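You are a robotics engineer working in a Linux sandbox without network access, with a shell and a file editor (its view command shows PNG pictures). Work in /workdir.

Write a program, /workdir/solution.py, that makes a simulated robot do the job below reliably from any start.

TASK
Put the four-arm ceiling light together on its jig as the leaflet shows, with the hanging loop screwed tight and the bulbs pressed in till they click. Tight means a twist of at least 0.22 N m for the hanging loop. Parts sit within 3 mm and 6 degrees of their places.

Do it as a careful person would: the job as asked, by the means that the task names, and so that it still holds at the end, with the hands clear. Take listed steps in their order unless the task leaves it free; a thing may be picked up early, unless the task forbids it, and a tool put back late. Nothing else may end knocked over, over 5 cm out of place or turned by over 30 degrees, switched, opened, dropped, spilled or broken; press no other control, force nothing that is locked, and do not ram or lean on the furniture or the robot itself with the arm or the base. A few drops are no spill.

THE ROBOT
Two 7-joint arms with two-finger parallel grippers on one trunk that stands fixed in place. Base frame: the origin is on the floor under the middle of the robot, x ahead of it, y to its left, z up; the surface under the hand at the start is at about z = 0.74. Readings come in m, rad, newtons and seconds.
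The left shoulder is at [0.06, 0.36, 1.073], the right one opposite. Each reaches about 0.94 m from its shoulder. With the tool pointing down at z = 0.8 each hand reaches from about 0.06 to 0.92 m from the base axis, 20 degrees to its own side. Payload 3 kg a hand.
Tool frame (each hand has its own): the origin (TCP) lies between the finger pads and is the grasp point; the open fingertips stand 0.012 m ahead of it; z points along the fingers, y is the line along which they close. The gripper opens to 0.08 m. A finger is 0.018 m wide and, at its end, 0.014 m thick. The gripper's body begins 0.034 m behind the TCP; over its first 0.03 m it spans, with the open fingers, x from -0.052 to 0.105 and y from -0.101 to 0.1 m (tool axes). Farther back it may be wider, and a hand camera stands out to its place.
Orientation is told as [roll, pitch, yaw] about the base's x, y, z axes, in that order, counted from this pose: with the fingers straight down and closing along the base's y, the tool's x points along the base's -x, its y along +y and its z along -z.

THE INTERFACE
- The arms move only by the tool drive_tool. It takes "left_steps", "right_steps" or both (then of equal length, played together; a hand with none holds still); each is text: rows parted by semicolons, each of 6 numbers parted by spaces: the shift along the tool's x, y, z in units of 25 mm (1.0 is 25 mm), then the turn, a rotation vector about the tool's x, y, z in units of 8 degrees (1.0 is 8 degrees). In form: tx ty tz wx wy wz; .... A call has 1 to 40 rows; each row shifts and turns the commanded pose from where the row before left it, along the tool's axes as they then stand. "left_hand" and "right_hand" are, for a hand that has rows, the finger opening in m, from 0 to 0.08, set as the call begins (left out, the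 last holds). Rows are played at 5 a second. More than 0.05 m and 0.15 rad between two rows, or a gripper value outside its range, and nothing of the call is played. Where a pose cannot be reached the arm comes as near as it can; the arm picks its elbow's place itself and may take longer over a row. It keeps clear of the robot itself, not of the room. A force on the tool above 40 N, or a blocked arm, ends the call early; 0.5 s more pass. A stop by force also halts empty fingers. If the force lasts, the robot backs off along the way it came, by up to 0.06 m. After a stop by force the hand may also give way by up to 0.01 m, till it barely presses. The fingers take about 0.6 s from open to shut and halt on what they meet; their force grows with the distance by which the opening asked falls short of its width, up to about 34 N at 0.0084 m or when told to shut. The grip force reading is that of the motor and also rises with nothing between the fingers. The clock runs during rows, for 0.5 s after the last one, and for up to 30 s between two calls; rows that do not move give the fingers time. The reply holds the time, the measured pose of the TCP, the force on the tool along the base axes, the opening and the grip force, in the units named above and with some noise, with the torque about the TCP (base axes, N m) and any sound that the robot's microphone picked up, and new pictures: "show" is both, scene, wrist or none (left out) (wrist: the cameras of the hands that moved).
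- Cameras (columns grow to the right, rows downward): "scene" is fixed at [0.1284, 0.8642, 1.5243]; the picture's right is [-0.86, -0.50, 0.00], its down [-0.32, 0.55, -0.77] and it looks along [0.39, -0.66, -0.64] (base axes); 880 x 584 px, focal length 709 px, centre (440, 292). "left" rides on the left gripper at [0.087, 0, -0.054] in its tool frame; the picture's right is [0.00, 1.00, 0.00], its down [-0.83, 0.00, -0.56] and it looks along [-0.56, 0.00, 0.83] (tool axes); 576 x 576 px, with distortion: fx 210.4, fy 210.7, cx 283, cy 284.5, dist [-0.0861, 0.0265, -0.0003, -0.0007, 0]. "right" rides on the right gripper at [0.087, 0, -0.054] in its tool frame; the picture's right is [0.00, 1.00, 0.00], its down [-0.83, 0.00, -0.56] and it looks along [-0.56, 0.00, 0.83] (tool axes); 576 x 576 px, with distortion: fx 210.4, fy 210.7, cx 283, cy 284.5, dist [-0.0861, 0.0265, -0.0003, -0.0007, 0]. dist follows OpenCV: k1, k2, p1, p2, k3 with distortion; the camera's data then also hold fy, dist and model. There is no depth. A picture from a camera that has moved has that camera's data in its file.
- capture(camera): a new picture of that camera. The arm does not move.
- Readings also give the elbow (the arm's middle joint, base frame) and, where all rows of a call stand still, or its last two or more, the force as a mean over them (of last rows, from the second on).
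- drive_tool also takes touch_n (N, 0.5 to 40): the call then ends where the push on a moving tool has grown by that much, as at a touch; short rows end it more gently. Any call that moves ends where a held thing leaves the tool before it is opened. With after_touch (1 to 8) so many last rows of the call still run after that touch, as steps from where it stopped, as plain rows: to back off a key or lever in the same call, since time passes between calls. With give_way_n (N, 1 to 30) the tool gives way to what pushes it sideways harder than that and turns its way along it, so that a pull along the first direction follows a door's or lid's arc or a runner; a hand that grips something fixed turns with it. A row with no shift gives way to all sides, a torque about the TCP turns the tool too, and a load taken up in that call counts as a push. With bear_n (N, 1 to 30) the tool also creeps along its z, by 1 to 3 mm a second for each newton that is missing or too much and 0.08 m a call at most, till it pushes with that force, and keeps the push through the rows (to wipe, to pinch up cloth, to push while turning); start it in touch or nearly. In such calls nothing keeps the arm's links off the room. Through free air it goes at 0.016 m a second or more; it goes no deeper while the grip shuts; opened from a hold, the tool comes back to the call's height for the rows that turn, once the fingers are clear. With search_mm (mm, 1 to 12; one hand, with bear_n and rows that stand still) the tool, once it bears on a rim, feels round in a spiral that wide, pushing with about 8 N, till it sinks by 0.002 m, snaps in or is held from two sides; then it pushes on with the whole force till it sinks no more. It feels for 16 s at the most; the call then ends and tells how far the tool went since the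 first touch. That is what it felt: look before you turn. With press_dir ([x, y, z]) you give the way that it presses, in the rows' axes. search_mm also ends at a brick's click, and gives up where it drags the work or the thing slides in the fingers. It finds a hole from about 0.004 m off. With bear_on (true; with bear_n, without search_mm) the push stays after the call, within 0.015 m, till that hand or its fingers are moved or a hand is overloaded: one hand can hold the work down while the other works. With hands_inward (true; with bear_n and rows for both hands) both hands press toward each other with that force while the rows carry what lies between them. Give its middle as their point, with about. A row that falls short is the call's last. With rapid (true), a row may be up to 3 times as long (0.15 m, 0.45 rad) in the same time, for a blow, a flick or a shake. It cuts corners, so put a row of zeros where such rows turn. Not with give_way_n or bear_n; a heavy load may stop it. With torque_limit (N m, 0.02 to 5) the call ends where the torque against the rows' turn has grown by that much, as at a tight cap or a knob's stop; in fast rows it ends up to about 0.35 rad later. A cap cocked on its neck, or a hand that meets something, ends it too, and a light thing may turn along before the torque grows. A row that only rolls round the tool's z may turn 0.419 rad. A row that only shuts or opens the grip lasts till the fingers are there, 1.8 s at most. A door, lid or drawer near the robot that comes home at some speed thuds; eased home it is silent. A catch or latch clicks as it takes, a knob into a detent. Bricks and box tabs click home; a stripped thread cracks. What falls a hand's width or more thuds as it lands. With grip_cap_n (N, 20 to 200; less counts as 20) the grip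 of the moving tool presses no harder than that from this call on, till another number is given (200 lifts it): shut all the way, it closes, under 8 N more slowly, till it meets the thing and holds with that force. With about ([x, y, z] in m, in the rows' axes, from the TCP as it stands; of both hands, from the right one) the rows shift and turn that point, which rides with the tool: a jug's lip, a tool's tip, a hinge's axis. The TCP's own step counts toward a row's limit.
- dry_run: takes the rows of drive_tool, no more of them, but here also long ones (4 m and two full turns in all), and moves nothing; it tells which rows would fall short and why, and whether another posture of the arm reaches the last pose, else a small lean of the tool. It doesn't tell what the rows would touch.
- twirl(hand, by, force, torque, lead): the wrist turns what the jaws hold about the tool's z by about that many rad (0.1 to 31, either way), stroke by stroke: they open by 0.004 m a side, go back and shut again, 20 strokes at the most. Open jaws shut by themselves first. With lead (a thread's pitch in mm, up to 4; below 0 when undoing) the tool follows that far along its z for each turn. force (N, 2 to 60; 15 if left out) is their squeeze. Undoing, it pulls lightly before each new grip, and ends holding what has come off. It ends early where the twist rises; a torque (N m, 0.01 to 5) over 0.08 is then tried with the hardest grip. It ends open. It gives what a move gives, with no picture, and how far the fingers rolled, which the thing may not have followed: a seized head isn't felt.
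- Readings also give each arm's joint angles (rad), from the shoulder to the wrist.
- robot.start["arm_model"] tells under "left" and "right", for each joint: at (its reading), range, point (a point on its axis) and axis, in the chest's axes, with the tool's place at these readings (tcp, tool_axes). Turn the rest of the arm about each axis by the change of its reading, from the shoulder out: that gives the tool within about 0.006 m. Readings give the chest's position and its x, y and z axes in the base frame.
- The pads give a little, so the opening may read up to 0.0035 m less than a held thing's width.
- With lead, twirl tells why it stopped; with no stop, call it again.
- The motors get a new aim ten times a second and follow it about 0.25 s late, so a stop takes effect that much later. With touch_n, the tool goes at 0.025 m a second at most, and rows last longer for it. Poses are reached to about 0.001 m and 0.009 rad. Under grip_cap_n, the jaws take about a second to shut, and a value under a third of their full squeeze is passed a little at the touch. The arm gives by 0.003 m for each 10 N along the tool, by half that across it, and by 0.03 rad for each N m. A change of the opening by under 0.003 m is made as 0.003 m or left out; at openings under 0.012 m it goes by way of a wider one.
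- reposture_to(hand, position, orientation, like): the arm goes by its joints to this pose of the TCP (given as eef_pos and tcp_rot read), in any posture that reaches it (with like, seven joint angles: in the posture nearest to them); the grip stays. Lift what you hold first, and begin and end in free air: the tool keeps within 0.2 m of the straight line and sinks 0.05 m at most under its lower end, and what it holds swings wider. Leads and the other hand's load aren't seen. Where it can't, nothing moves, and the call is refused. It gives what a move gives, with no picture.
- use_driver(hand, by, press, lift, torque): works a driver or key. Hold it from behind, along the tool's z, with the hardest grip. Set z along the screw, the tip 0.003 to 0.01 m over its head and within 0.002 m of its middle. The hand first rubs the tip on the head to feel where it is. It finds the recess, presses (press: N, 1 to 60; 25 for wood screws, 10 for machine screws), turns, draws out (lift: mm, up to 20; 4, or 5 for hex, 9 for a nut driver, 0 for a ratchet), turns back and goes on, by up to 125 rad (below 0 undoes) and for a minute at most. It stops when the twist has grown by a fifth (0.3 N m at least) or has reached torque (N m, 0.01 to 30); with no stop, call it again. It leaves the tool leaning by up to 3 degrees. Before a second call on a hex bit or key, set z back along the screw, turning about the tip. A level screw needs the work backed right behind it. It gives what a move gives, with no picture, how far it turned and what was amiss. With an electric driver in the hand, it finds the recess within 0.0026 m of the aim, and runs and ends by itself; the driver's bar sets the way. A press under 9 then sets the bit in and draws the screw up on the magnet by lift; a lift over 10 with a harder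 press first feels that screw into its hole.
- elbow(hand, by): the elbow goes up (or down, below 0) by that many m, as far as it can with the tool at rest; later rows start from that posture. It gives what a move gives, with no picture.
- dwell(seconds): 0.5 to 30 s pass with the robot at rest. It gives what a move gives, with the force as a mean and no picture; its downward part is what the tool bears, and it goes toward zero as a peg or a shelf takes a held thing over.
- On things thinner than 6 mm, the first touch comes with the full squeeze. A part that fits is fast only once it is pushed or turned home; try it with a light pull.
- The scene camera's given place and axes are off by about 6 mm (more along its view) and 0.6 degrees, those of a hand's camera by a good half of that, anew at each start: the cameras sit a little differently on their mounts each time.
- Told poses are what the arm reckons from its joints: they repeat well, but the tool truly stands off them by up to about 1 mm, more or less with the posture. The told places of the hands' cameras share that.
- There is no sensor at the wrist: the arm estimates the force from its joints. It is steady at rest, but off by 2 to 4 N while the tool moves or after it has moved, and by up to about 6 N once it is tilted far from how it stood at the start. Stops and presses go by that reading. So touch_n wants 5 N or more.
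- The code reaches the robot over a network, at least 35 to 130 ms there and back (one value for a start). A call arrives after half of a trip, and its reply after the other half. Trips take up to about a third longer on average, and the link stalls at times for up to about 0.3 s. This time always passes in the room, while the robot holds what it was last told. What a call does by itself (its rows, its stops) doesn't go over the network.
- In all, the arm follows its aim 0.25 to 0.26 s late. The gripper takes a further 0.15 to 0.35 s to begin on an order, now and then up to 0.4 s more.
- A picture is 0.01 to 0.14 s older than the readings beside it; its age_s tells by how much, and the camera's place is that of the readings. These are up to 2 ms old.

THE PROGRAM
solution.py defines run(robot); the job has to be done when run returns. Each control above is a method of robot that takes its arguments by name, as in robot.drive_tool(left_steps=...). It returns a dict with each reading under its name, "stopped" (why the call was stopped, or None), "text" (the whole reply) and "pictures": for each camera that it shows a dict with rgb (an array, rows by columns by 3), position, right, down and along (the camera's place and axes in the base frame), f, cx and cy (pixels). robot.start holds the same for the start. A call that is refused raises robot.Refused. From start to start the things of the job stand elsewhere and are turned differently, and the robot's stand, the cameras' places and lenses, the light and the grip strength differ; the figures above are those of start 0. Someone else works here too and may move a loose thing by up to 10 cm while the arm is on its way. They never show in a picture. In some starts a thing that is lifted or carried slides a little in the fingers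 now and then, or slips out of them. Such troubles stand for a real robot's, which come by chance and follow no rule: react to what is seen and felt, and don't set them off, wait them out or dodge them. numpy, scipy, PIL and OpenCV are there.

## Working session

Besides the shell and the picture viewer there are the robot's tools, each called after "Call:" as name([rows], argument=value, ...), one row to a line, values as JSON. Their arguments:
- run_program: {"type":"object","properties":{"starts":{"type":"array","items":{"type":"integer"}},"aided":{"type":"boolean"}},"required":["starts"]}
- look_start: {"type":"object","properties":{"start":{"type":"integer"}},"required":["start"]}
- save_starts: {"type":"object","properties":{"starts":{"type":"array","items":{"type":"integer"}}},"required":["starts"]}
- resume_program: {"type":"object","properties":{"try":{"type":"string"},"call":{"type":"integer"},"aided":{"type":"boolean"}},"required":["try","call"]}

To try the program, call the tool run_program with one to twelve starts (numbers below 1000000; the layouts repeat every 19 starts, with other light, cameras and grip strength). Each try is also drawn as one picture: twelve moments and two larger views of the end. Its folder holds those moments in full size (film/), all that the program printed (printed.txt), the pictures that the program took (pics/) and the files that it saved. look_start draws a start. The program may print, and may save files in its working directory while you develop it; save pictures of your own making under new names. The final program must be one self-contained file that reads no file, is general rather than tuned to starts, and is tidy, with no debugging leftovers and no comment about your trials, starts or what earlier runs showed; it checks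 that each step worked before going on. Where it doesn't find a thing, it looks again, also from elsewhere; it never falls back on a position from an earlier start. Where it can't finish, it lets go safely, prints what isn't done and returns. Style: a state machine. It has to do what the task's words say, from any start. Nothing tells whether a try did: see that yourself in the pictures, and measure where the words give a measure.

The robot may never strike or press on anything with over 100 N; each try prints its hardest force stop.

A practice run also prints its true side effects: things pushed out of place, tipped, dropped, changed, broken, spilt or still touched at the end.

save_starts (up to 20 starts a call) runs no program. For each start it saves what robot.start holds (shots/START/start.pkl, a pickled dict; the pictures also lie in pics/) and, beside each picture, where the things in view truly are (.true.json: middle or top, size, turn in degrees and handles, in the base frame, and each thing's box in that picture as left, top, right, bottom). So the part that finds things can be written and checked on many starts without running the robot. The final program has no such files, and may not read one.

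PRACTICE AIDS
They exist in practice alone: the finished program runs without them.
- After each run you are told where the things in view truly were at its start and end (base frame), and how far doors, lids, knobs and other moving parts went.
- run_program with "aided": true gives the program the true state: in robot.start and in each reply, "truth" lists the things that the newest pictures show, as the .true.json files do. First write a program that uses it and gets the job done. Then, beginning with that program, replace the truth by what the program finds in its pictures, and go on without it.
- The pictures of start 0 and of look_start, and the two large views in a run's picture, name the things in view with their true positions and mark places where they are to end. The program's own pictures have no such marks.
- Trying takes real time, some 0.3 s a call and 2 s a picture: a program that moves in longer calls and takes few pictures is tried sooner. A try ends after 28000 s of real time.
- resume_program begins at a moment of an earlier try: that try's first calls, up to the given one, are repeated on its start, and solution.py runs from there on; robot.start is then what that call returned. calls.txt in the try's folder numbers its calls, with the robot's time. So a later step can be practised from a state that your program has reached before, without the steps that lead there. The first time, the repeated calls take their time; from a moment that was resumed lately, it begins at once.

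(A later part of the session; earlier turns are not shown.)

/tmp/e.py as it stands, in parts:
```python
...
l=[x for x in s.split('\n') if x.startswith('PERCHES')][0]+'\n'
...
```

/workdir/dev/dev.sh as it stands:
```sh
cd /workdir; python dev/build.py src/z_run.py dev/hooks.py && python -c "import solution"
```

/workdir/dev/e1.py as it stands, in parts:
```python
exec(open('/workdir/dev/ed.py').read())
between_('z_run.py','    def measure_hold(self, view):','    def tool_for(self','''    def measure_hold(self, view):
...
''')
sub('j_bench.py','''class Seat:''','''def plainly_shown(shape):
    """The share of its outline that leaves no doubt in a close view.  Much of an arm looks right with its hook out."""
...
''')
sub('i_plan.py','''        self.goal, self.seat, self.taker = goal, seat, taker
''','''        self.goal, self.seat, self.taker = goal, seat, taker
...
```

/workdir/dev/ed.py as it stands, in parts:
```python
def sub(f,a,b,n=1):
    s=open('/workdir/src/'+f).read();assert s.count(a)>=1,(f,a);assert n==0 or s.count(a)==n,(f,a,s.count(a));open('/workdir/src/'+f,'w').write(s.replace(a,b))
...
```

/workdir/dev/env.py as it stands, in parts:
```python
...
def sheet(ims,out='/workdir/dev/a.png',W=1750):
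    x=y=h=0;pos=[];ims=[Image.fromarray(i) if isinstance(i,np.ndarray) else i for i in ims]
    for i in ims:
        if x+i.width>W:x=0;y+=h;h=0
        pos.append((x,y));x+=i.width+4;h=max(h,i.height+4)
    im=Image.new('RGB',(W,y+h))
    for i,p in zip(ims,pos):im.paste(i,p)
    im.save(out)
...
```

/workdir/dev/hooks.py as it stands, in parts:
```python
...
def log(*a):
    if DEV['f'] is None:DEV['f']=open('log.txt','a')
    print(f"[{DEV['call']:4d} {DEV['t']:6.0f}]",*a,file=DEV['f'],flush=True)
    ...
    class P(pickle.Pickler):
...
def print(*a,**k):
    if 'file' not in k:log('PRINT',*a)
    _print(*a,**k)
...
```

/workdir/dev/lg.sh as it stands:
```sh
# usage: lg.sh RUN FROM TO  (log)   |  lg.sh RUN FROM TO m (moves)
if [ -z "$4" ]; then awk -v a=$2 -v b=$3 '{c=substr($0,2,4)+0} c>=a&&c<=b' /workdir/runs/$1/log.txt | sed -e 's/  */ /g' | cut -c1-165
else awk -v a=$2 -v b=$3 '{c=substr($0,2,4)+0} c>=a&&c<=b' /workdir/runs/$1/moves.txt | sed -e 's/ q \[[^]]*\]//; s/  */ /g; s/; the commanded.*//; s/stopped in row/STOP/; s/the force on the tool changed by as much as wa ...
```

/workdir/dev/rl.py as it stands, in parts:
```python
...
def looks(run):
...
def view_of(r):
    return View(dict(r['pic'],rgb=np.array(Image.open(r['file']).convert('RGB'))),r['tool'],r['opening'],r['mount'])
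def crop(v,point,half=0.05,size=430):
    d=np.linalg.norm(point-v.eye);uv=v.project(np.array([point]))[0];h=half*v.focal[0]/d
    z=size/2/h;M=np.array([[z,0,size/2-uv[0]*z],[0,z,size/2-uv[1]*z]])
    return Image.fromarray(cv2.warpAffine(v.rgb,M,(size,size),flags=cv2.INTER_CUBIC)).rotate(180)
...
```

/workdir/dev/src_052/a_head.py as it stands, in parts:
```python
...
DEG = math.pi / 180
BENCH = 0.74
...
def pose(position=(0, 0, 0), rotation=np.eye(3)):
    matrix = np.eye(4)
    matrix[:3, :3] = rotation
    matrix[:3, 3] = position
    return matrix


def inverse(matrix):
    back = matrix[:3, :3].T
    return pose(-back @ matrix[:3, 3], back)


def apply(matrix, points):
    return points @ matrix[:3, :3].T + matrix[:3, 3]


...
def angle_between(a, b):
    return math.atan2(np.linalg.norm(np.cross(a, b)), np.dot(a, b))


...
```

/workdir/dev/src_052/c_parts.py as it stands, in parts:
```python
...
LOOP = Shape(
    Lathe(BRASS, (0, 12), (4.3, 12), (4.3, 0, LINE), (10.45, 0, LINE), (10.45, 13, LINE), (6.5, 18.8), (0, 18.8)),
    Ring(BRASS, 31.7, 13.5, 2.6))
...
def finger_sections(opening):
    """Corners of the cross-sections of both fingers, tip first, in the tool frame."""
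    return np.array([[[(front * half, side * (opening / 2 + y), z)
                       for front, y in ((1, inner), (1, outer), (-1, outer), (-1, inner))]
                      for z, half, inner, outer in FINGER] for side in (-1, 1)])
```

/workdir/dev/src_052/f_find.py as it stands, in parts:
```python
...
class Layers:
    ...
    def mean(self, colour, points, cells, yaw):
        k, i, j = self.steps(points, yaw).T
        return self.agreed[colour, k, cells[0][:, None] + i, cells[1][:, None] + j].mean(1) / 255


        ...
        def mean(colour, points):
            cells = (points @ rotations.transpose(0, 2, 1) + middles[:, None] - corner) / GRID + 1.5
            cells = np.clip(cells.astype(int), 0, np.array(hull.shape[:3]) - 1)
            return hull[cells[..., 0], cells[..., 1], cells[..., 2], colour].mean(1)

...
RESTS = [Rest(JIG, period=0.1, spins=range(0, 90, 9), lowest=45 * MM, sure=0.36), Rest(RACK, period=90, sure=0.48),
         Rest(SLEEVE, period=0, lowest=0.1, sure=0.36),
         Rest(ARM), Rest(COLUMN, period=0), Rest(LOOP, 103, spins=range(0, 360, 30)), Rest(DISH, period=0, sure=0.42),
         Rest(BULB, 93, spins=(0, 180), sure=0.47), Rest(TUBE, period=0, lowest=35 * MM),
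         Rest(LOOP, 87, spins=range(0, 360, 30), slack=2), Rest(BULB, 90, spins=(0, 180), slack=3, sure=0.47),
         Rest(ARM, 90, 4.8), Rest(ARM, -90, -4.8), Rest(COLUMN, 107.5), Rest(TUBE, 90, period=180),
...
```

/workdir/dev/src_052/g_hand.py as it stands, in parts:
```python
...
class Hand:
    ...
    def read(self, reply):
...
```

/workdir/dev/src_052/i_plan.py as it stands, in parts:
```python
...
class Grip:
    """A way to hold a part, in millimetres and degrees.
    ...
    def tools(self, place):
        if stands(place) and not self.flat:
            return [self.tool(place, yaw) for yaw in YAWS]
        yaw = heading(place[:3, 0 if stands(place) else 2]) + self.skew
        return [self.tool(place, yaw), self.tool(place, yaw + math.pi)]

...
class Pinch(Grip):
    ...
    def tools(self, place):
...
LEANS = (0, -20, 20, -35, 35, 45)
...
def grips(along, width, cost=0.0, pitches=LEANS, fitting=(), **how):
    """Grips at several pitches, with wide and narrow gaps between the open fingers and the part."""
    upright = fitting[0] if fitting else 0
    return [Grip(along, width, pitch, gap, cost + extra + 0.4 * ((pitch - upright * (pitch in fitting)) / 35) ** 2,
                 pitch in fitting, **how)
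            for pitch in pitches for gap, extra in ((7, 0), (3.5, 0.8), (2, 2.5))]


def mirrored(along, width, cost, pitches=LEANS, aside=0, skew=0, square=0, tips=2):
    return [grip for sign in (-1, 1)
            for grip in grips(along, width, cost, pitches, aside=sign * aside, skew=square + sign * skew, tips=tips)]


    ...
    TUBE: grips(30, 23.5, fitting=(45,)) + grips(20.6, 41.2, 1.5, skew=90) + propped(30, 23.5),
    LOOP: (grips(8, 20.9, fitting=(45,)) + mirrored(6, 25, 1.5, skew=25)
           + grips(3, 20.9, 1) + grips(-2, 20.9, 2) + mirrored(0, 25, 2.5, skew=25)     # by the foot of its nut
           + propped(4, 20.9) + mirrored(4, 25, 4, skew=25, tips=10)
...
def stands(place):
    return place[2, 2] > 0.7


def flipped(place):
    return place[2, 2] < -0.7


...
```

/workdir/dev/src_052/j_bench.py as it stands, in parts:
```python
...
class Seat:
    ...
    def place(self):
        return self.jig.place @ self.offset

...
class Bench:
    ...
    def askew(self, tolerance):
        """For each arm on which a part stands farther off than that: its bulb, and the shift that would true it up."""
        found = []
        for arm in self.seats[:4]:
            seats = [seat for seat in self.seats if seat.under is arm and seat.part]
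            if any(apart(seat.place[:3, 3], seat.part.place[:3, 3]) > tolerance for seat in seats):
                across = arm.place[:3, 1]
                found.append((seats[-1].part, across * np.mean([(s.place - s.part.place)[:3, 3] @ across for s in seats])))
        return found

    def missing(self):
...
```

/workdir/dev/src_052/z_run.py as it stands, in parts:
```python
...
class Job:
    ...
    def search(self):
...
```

```bash
cd /workdir; sh dev/lg.sh 052_start149 247 255 m; python - <<'E'
import glob,re
out=[]
for d in sorted(glob.glob('/workdir/runs/0[345]*_start*')):
    try:t=open(d+'/log.txt').read()
    except:continue
    for m in re.finditer(r'MOVE \w+ LOOP[^\n]*pitch (-?\d+)[^\n]*SEAT(.*?)\] CHOOSE',t,re.S):
        b=m[2]
        if 'RELEASE' not in b or 'injected' in b:continue
        g=re.findall(r'lower gap ([-\d.]+)[^\n]*',b[:b.index('RELEASE')])
        s=re.search(r'support LOOP \[([^\]]*)\] ([\d.]+|None)',b[b.index('RELEASE'):])
        out.append(f"{d.split('/')[-1][:3]}/{d.split('start')[1]}:{float(g[-1])-4:.1f}{'' if 'not seen' not in b else ' FAIL'}")
print(len(out),' '.join(out))
E
cat > dev/v11.py <<'E'
exec(open('/workdir/dev/rl.py').read())
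L=looks('052_start149');p=np.array([.650,.080,.90])
ims=[crop(view_of(L[c]),p,0.04,500) for c in (248,250,255)]
sheet(ims,W=1520)
E
python dev/v11.py
```

```text
[ 247 836.7] l 6 {} -> [651.3 86.9 919.9] [ 1. -57.7 -105.2] F [2.9 1.4 1.6] T [0.07, 0.11, 0.16] w 19.9 
[ 248 837.7] l 2 {'show': 'wrist'} -> [651.3 87. 919.9] [ 1.1 -57.7 -105.3] F [1.9 1.3 2.6] T [0.21, 0.0, 0.16] w 19.9 
[ 249 840.0] l 8 {'touch_n': 7} -> [651.4 86.9 908.2] [ 0.7 -58.7 -105. ] F [ 0.2 -0.8 1.6] T [0.15, -0.27, 0.38] w 19.9 
[ 250 841.0] l 2 {'show': 'wrist'} -> [651.4 86.9 908.3] [ 0.7 -58.7 -105. ] F [ 0.1 -0.8 1.4] T [0.14, -0.27, 0.39] w 19.9 
[ 251 842.7] l 5 {'touch_n': 7} -> [650.8 85.8 904.4] [ 0.7 -58.7 -105. ] F [0.5 0.1 2.2] T [0.17, -0.19, 0.43] w 19.9 
[ 252 844.7] l 8 {'touch_n': 7} -> [651.3 85.6 898. ] [ 0.7 -58.7 -105. ] F [0.7 0.3 2.8] T [0.19, -0.14, 0.33] w 19.9 ["STOP 7 (left hand): touch
[ 253 845.9] l 1 {'left_hand': 0.046} -> [651.3 85.6 898. ] [ 0.7 -58.7 -105. ] F [1.1 0.5 2.1] T [0.08, -0.09, 0.23] w 46.0 
[ 254 847.2] l 4 {} -> [651. 85.3 942.6] [ 0.7 -58.6 -104.9] F [ 2.5 -0.7 -0.8] T [-0.12, -0.07, 0.02] w 46.0 
[ 255 848.2] l 2 {'show': 'wrist'} -> [650.9 85.2 942.8] [ 0.7 -58.7 -105. ] F [ 2. -0.2 0.2] T [-0.07, -0.11, 0.08] w 46.0 
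100 030/38:1.5 030/41:1.0 030/48:-0.2 030/50:0.3 030/54:0.5 032/48:0.1 032/51:0.7 032/52:1.6 032/53:1.1 032/55:0.5 032/56:0.8 032/59:0.0 032/63:0.6 034/57:1.7 034/58:0.5 034/60:1.3 034/61:0.4 034/62:0.1 034/64:0.6 034/65:1.4 034/66:1.4 034/67:-0.1 034/69:-0.5 034/70:0.4 034/71:0.6 035/72:1.2 035/73:0.7 035/74:2.0 035/75:0.7 035/77:1.2 035/78:1.1 035/79:0.2 035/80:1.0 035/81:0.7 035/82:1.2 035/83:1.5 036/84:0.7 FAIL 036/85:1.2 036/86:-0.3 036/87:2.0 036/88:-0.3 036/89:0.2 036/90:1.8 036/91:1.1 036/92:1.3 036/93:0.8 036/94:1.3 036/95:1.5 041/84:0.2 042/100:0.7 042/101:0.4 042/102:0.4 042/103:1.0 042/104:1.1 042/105:0.7 042/106:2.3 042/107:-0.6 042/96:1.5 042/97:1.6 042/98:0.4 042/99:0.8 044/109:0.7 044/110:0.6 044/112:1.5 044/113:0.6 044/114:1.7 044/115:0.6 044/116:0.9 044/117:2.1 044/118:1.5 044/119:1.3 047/120:-0.5 047/121:0.3 047/122:1.8 047/123:1.3 049/128:1.3 049/129:1.3 049/130:2.0 049/131:2.0 049/132:0.8 049/133:0.9 049/134:1.9 049/135:0.6 049/136:0.2 049/137:0.5 049/138:1.0 049/146:0.6 052/139:0.7 052/140:0.7 052/141:1.0 052/142:1.3 052/143:0.6 052/144:0.6 052/145:0.5 052/147:2.2 052/148:0.8 052/149:1.7 FAIL 052/149:1.2 052/150:1.2 052/151:0.6
```

View /workdir/dev/a.png

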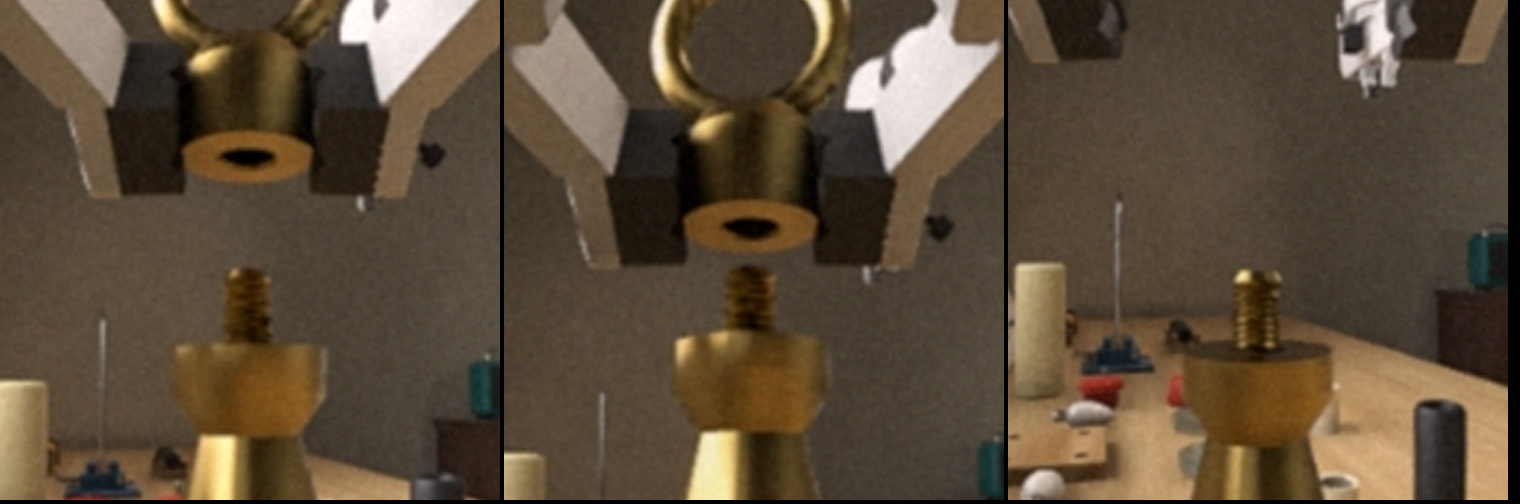

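```bash
cd /workdir; python - <<'E'
import glob,re,numpy as np
np.set_printoptions(precision=1,suppress=True,linewidth=200)
for part in ('ARM','COLUMN','LOOP'):
  G=[]
  for d in sorted(glob.glob('/workdir/runs/0[345]*_start*')):
    try:t=open(d+'/log.txt').read()
    except:continue
    for m in re.finditer(r'MOVE \w+ '+part+r'[^\n]*pitch (-?\d+)[^\n]*SEAT(.*?)\] CHOOSE',t,re.S):
        b=m[2]
        if 'RELEASE' not in b or 'injected' in b:continue
        g=re.findall(r'lower gap ([-\d.]+) xy \[ *([-\d.]+) +([-\d.]+) *\] F \[ *([-\d.]+) +([-\d.]+) +([-\d.]+)',b[:b.index('RELEASE')])
        G.append([float(g[-1][0])-4,*map(float,g[-1][1:]),int(m[1])])
  G=np.array(G);print(part,len(G),G.mean(0),G.std(0),np.percentile(G[:,0],[5,25,50,75,95]))
  if part=='LOOP':
    for p in set(G[:,-1]):print(p,(G[:,-1]==p).sum(),G[G[:,-1]==p,0].mean().round(2),G[G[:,-1]==p,0].std().round(2))
E
grep -n "not seen on its seat" runs/036_start84/log.txt; c=$(grep "loop is not seen on its seat" runs/036_start84/log.txt | head -1| cut -c2-5); sh dev/lg.sh 036_start84 $((c-12)) $((c+8)) | grep -v settle | head -40;  sh dev/lg.sh 036_start84 $((c-5)) $((c)) m; sh dev/lg.sh 052_start150 404 422 m
```

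```text
ARM 422 [ 0.6  0.1 -0.  -0.2 -0.1  1.1 -0.5] [ 0.5  0.4  0.5  1.2  1.2  1.7 15.3] [-0.1  0.3  0.6  0.9  1.3]
COLUMN 100 [ 0.6  0.  -0.1 -0.1 -0.2  1.1  1.3] [ 2.6  0.5  0.5  1.4  1.3  1.6 16.5] [-0.4  0.   0.3  0.6  0.9]
LOOP 100 [ 0.9  0.1  0.4 -0.1  0.1  1.3 44.4] [0.6 0.3 0.4 1.7 1.7 2.  6.5] [-0.2  0.5  0.8  1.3  2. ]
-20.0 1 0.2 0.0
45.0 99 0.91 0.63
436:[ 347   1178] PRINT The hanging loop is not seen on its seat.
[ 335 1152] lower gap 0.5 xy [0.8 0.8] F [-1.8 -2.3 -0.5] 
[ 336 1153] grip w 20.1
[ 337 1154] CARRY
[ 339 1166] INSERT
[ 340 1167] hold True sup 0.65 moved [-0.2 0.7 -0.2] [-0.5 -0.6 -0.3] 
[ 340 1167] seat sup 0.67 moved [ 0.7 -1.1 0.1] [0. 0. 0.] [750.7 30.1 890.6]
[ 341 1169] lower gap -0.1 xy [0.1 0.2] F [-1.9 -2.5 -0.1] 
[ 342 1170] hold True sup 0.64 moved [ 0. -0. -0.2] [-0.4 -0.4 -0.2] 
[ 342 1170] seat sup 0.66 moved [ 0.6 -0.9 0.1] [0. 0. 0.] [750.6 30.3 890.6]
[ 343 1172] lower gap 0.1 xy [-0.4 -0.1] F [-1.8 -2.1 -0.4] 
[ 344 1174] lower gap 4.7 xy [-0.4 0.7] F [-2.2 -3. 1.6] stop
[ 344 1174] RELEASE
[ 347 1178] seat sup 0.69 moved [ 0.4 -0.6 -0. ] [0. 0. 0.] [750.4 30.6 890.5]
[ 347 1178] support LOOP [750.4 30.6 914.4] 0.16 
[ 347 1178] PRINT The hanging loop is not seen on its seat.
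[ 347 1178] SEARCH
[ 353 1203] support ARM [699.6 -18.6 812.2] 0.77 ERR [-0.4 1.3 0.2] tilt 0.2/0 dyaw 0.4
[ 353 1203] support ARM [699.7 80.9 811.7] 0.65 ERR [-0.4 0.9 -0.3] tilt 0.4/0 dyaw 0.8
[ 353 1203] support ARM [800.5 81.4 812.4] 0.68 ERR [0.6 1.5 0.4] tilt 0.5/0 dyaw -0.3
[ 353 1203] support DISH [ 740.3 -120.9 747.1] 0.6 ERR [-0.7 1.1 0. ] tilt 0.0/0
[ 353 1203] support DISH [583.3 -93.2 747.1] 0.48 ERR [0.3 1.8 0. ] tilt 0.0/0
[ 353 1203] support ARM [800.4 -19.2 813. ] 0.69 ERR [0.4 0.8 1. ] tilt 0.7/0 dyaw -0.2
[ 353 1203] support COLUMN [750.5 30.7 841.1] 0.6 ERR [0.5 0.7 0.1] tilt 0.4/0
[ 353 1203] NOTE tumbled LOOP 3 (array([925.3, 133.7, 789.2]), np.float64(0.44), '') cpu 6
[ 342 1170.4] l 2 {'show': 'wrist'} -> [750.1 36.6 908.3] [ -0.5 -58.7 -89.5] F [-1.9 -2.6 -0.1] T [0.23, -0.58, 0.18] w 19.8 
[ 343 1171.9] l 4 {'touch_n': 7} -> [749.5 36.2 905.5] [ 0.4 -58.4 -90.2] F [-1.8 -2.1 -0.4] T [0.21, -0.51, 0.14] w 19.8 
[ 344 1174.0] l 8 {'touch_n': 7} -> [749.5 37. 897.6] [ 0.3 -58.4 -90.2] F [-2.2 -3. 1.6] T [0.47, -0.5, 0.32] w 19.8 ["STOP 7 (left hand): touch
[ 345 1175.5] l 1 {'left_hand': 0.0279} -> [749.4 36.9 897.6] [ 0.3 -58.4 -90.2] F [-2. -3. 1.1] T [0.47, -0.57, 0.27] w 27.7 
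[ 346 1177.3] l 4 {} -> [749.8 35.9 942.9] [ 0.1 -58.5 -89.9] F [-0.4 -3.2 1.2] T [0.59, -0.32, 0.16] w 26.4 
[ 347 1178.3] l 2 {'show': 'wrist'} -> [749.8 35.8 942.8] [ 0.1 -58.5 -89.9] F [-0.4 -3.2 1.3] T [0.6, -0.33, 0.16] w 26.4 
[ 404 1350.5] l 6 {} -> [699.5 131.1 928.7] [ -0.2 0. -91.8] F [-0.2 -0.3 1.2] T [-0.13, 0.16, 0.32] w 5.3 
[ 405 1352.3] l 6 {} -> [699.5 131.1 928.7] [ -0.4 -0.1 -94.3] F [-0.9 -0.1 1.6] T [0.29, 0.27, 0.43] w 5.3 
[ 406 1354.3] l 4 {'left_hand': 0.046} -> [699.5 131.1 928.7] [ -0.2 0. -95.1] F [-0.3 0.4 1.7] T [-0.06, 0.26, 0.17] w 45.9 
[ 407 1355.7] l 4 {} -> [699.2 131. 974.2] [ -0.1 0. -95.1] F [-0.5 0.3 1.5] T [0.02, 0.12, 0.22] w 45.9 
[ 408 1356.7] l 2 {'show': 'wrist'} -> [699.2 131. 973.7] [ -0.2 0. -95.1] F [-0.6 0.3 1.4] T [0.0, 0.15, 0.24] w 45.9 
[ 409 1359.5] l 7 {'left_hand': 0.046} -> [699. 130.3 978.3] [ -0.2 0. -91.3] F [-1.1 1. 0.6] T [0.04, 0.11, 0.19] w 45.9 
[ 410 1360.5] l 2 {'show': 'wrist'} -> [699. 130.3 978.3] [ -0.2 0. -91.3] F [-1.1 0.9 0.7] T [0.07, 0.12, 0.18] w 45.9 
[ 411 1362.5] l 3 {} -> [699. 130.3 978.4] [ -0.2 0. -92.3] F [-1.1 0.6 0.5] T [0.08, 0.04, 0.08] w 45.9 
[ 412 1363.5] l 2 {} -> [699.1 130. 957.4] [ -0.2 0. -92.3] F [-0.9 -0.3 2.1] T [0.01, 0.02, 0.11] w 45.9 
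[ 413 1366.5] l 12 {'touch_n': 7} -> [700. 130.2 927.5] [ -0.2 0. -92.3] F [-1.7 -0.9 2.6] T [0.32, -0.13, 0.02] w 45.9 
[ 414 1367.8] l 1 {'left_hand': 0.0} -> [699.6 130.2 927.5] [ -0.2 0. -92.5] F [-2.5 -0.1 2.5] T [0.28, -0.15, -0.09] w 5.0 
[ 415 1368.8] l 6 {'torque_limit': 0.28} -> [699.6 130.2 927.5] [ -0.1 0. -95.1] F [-2.1 2.1 1.3] T [0.07, -0.08, -0.05] w 5.3 ['STOP 2 (left hand): the torque grew by the amount asked
[ 416 1369.8] l 6 {'torque_limit': 0.28} -> [699.6 130.2 927.5] [ -0.1 0. -98. ] F [-2. -0.2 2. ] T [0.02, -0.05, -0.15] w 5.3 ['STOP 2 (left hand): the torque grew by the amount asked
[ 417 1370.7] l 6 {'torque_limit': 0.28} -> [699.6 130.2 927.5] [ -0.1 0. -101.1] F [-1.1 -0.5 2.4] T [0.21, -0.07, -0.16] w 5.3 ['STOP 2 (left hand): the torque grew by the amount asked
[ 418 1372.6] l 6 {} -> [699.6 130.2 927.5] [ -0.1 0. -102.8] F [-0.8 -0.8 1.9] T [0.33, 0.01, 0.23] w 5.3 
[ 419 1374.3] l 6 {} -> [699.6 130.2 927.5] [ -0.1 0. -105.3] F [-0.9 -0.9 1.2] T [0.35, -0.01, 0.53] w 5.3 
[ 420 1376.3] l 4 {'left_hand': 0.046} -> [699.6 130.2 927.5] [ -0.1 0. -106. ] F [-1.2 -0.8 1.2] T [0.2, -0.03, 0.1] w 45.2 
[ 421 1377.8] l 4 {} -> [700.1 130.5 972.1] [ -0.2 0. -106. ] F [-0.4 -0.1 0.5] T [0.15, 0.1, 0.2] w 45.2 
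[ 422 1378.7] l 2 {'show': 'wrist'} -> [700. 130.1 972.2] [ -0.1 0. -106. ] F [-0.2 -0. 0.6] T [0.11, 0.11, 0.19] w 45.2 
```

```bash
cd /workdir; python - <<'E'
import glob,re,numpy as np,math
np.set_printoptions(precision=1,suppress=True,linewidth=200)
G=[]
fl=lambda s:[float(x) for x in re.findall(r'-?[\d.]+',s)]
for d in sorted(glob.glob('/workdir/runs/0[345]*_start*')):
    try:t=open(d+'/log.txt').read();M={int(l[1:5]):l for l in open(d+'/moves.txt')}
    except:continue
    for m in re.finditer(r'MOVE \w+ LOOP[^\n]*pitch (-?\d+)[^\n]*SEAT(.*?)\] CHOOSE',t,re.S):
        b=m[2]
        if 'RELEASE' not in b or 'injected' in b or m[1]!='45':continue
        g=re.findall(r'\[ *(\d+) +\d+\]     lower gap ([-\d.]+) xy \[ *([-\d.]+) +([-\d.]+) *\] F \[ *([-\d.]+) +([-\d.]+) +([-\d.]+)',b[:b.index('RELEASE')])
        c=int(g[-1][0]);P=[fl(re.search(r'-> (\[.*?\] \[.*?\]) F (\[.*?\]) T (\[.*?\])',M[k])[0]) for k in (c-1,c,c+1)];P=np.array(P)
        yaw=math.radians(P[1,5]);f=np.array([math.cos(yaw),math.sin(yaw)]);s=np.array([-f[1],f[0]])
        e0=np.array(g[-2][2:4],float);e1=np.array(g[-1][2:4],float)
        seat=fl(re.findall(r'seat sup[^\n]*(\[[^\]]*\])\n',b[:b.index('RELEASE')])[-1]);after=re.search(r'support LOOP \[([^\]]*)\]',b[b.index('RELEASE'):])
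        G.append([float(g[-1][1])-4,e0@f,e0@s,e1@f,e1@s,(P[1,6:8]-P[0,6:8])@f,(P[1,6:8]-P[0,6:8])@s,P[1,8]-P[0,8],(P[1,:2]-seat[:2])@f,P[1,2]-seat[2],fl(after[1])[2]-seat[2]-24])
G=np.array(G);o=np.argsort(G[:,0])
print('gap e0f e0s e1f e1s dFf dFs dFz toolf toolz after')
for q in np.array_split(o,5):print(G[q].mean(0),G[q].std(0))
print(np.corrcoef(G.T)[0].round(2));print(G[o[-12:]])
E
```

```text
gap e0f e0s e1f e1s dFf dFs dFz toolf toolz after
[ 0.  -0.  -0.  -0.4 -0.1 -0.3  0.1  0.5 -6.3  7.1 -0.7] [0.3 0.4 0.3 0.4 0.3 1.  0.6 1.6 0.8 0.2 0.1]
[ 0.6 -0.1  0.  -0.7  0.  -0.2 -0.2  0.7 -6.2  7.1 -0.7] [0.1 0.3 0.3 0.3 0.2 1.1 0.6 0.8 0.6 0.4 0.2]
[ 0.9 -0.1  0.1 -0.6  0.1 -0.1 -0.2  0.3 -5.8  7.4 -0.7] [0.1 0.4 0.4 0.3 0.2 0.9 1.1 2.1 0.5 0.2 0.2]
[ 1.3 -0.  -0.1 -0.5  0.1  0.   0.2 -0.2 -5.8  7.3 -0.6] [0.1 0.4 0.4 0.3 0.3 1.  0.9 2.5 0.8 0.4 0.2]
[ 1.8  0.1  0.  -0.3  0.  -0.3  0.4  0.7 -5.7  7.4 -0.7] [0.2 0.3 0.3 0.4 0.3 0.9 1.1 0.8 0.7 0.3 0.2]
[ 1.   0.1  0.   0.1  0.1 -0.   0.1  0.   0.2  0.4  0.1]
[[ 1.7  0.4 -0.4 -1.   0.2  0.8  2.9  0.  -6.7  7.5 -0.8]
 [ 1.7 -0.  -0.2  0.   0.3 -0.2  0.1  0.6 -5.9  7.2 -0.2]
 [ 1.8 -0.1 -0.5  0.  -0.3  0.9 -0.8  0.3 -5.6  7.1 -0.7]
 [ 1.8  0.6  0.2 -0.1 -0.1 -1.4  0.   0.4 -5.7  7.4 -1. ]
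 [ 1.9  0.3 -0.  -0.5 -0.2  0.9  0.9  1.3 -5.5  7.5 -0.9]
 [ 2.  -0.3  0.2  0.6  0.2 -0.6 -0.2  0.7 -5.4  7.4 -0.7]
 [ 2.   0.4  0.4 -0.5  0.5 -0.8  0.7 -0.3 -5.9  7.1 -0.8]
 [ 2.  -0.2  0.4 -0.2  0.2 -0.4 -0.4 -0.1 -6.9  6.8 -0.5]
 [ 2.  -0.1  0.5 -0.1  0.3  1.2  1.5  0.2 -5.1  8.1 -0.7]
 [ 2.1 -0.3 -0.  -0.2  0.3 -2.4 -1.7  1.4 -5.3  7.2 -0.7]
 [ 2.2 -0.4 -0.5 -0.6 -0.8 -0.1  0.1  2.7 -6.7  7.7 -0.5]
 [ 2.3 -0.1  0.2 -0.8  0.2 -0.6  1.   0.6 -5.5  7.5 -0.8]]
```

```bash
cd /workdir; python - <<'E'
exec(open('dev/ed.py').read())
sub('i_plan.py',"""    LOOP: (grips(8, 20.9, fitting=(45,)) + mirrored(6, 25, 1.5, skew=25)
""","""    LOOP: (grips(10.5, 20.9, 0, (45,), (45,)) + grips(8, 20.9, 0, LEANS[:-1]) + mirrored(6, 25, 1.5, skew=25)
""")
sub('j_bench.py',"""                across = arm.place[:3, 1]
                found.append((seats[-1].part, across * np.mean([(s.place - s.part.place)[:3, 3] @ across for s in seats])))
""","""                across = arm.place[:3, 1]
                shorts = [(seat.place - seat.part.place)[:3, 3] @ across for seat in seats]
                found.append((seats[-1].part, across * (min(shorts) + max(shorts)) / 2))
""")
E
cat > dev/t74.py <<'E'
exec(open('/workdir/dev/env.py').read())
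rest=[r for r in RESTS if r.shape is LOOP]
for r in rest:
    pl=pose(np.array([.6,0,BENCH]))@r.place
    if stands(pl) or flipped(pl):continue
    for along in (8,10.5,11.5,12.5):
        g=Grip(along,20.9,45,7,0,True);tool=g.tools(pl)[0];hold=inverse(tool)@pl
        P=apply(hold,LOOP.points);own=LOOP.points
        ring=own[:,2]>.0165
        inpad=(np.abs(P[:,0])<.009)&(P[:,2]>-.0065)&(P[:,2]<.012)
        tips=apply(inverse(hold),finger_sections(.02).reshape(-1,3))[:,2].min()
        print(along,'tilt %.0f'%(angle_between(pl[:3,2],Z)/DEG),'ring halfwidth in pads %.1f'%(np.abs(P[ring&inpad,1]).max(initial=0)*1e3),'tips under foot %.1f'%(-tips*1e3),inverse(hold)[:3,3]*1e3)
E
python dev/t74.py; sed -n 44,75p src/f_find.py
```

```text
8 tilt 103 ring halfwidth in pads 0.0 tips under foot 7.3 [0.   5.84 6.65]
10.5 tilt 103 ring halfwidth in pads 6.9 tips under foot 5.0 [0.   6.39 9.02]
11.5 tilt 103 ring halfwidth in pads 6.9 tips under foot 4.0 [0.   6.61 9.97]
12.5 tilt 103 ring halfwidth in pads 6.9 tips under foot 3.1 [ 0.    6.83 10.92]
8 tilt 87 ring halfwidth in pads 6.9 tips under foot 6.6 [0.   6.18 8.32]
10.5 tilt 87 ring halfwidth in pads 7.5 tips under foot 4.1 [ 0.    6.05 10.82]
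11.5 tilt 87 ring halfwidth in pads 9.2 tips under foot 3.1 [ 0.    5.99 11.81]
12.5 tilt 87 ring halfwidth in pads 10.0 tips under foot 2.1 [ 0.    5.94 12.81]

    def at(self, spot, yaw):
        return pose(np.r_[spot[:2], BENCH], turn(Z * yaw)) @ self.place

    def ways(self, place, off, slack=1.0):
        """The ways in which a pose of this rest may be wrong, if it is known to about off."""
        middle, slack = apply(place, self.shape.middle), slack * self.slack
        ways = shifts(X * off, Y * off)
        if self.period:
            ways += turns(middle, Z * off / self.shape.radius)
        if slack:
            level_axes = [unit(np.cross(Z, place[:3, 2]))] if abs(place[2, 2]) < 0.7 else [X, Y]
            ways += shifts(Z * slack * MM) + turns(middle, *np.array(level_axes) * slack * 4 * DEG)
            ways += turns(middle, place[:3, 2] * slack ** 2 * 2 * DEG) if self.shape in (ARM, LOOP) else []
        return ways


class Thing:
    """A thing of known shape where it was last seen."""

    def __init__(self, rest, place, score=0.0):
        self.rest, self.shape, self.place, self.score = rest, rest.shape, place, score
        self.set_aside = 0      # how often it has been put down elsewhere

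    @property
    def middle(self):
        return apply(self.place, self.shape.middle)

    @property
    def sure(self):
        return self.score > self.rest.sure
```

```bash
cd /workdir && echo "{}" > dev/faults.txt && sh dev/dev.sh && wc -l solution.py src/*.py && ls runs | tail -5
```

```text
2893 lines
  2893 solution.py
   104 src/a_head.py
   176 src/b_solids.py
    73 src/c_parts.py
   194 src/d_view.py
   114 src/e_fit.py
   321 src/f_find.py
   177 src/g_hand.py
   255 src/h_space.py
   410 src/i_plan.py
   258 src/j_bench.py
   607 src/z_run.py
  5582 total
052_start147
052_start148
052_start149
052_start150
052_start151
```

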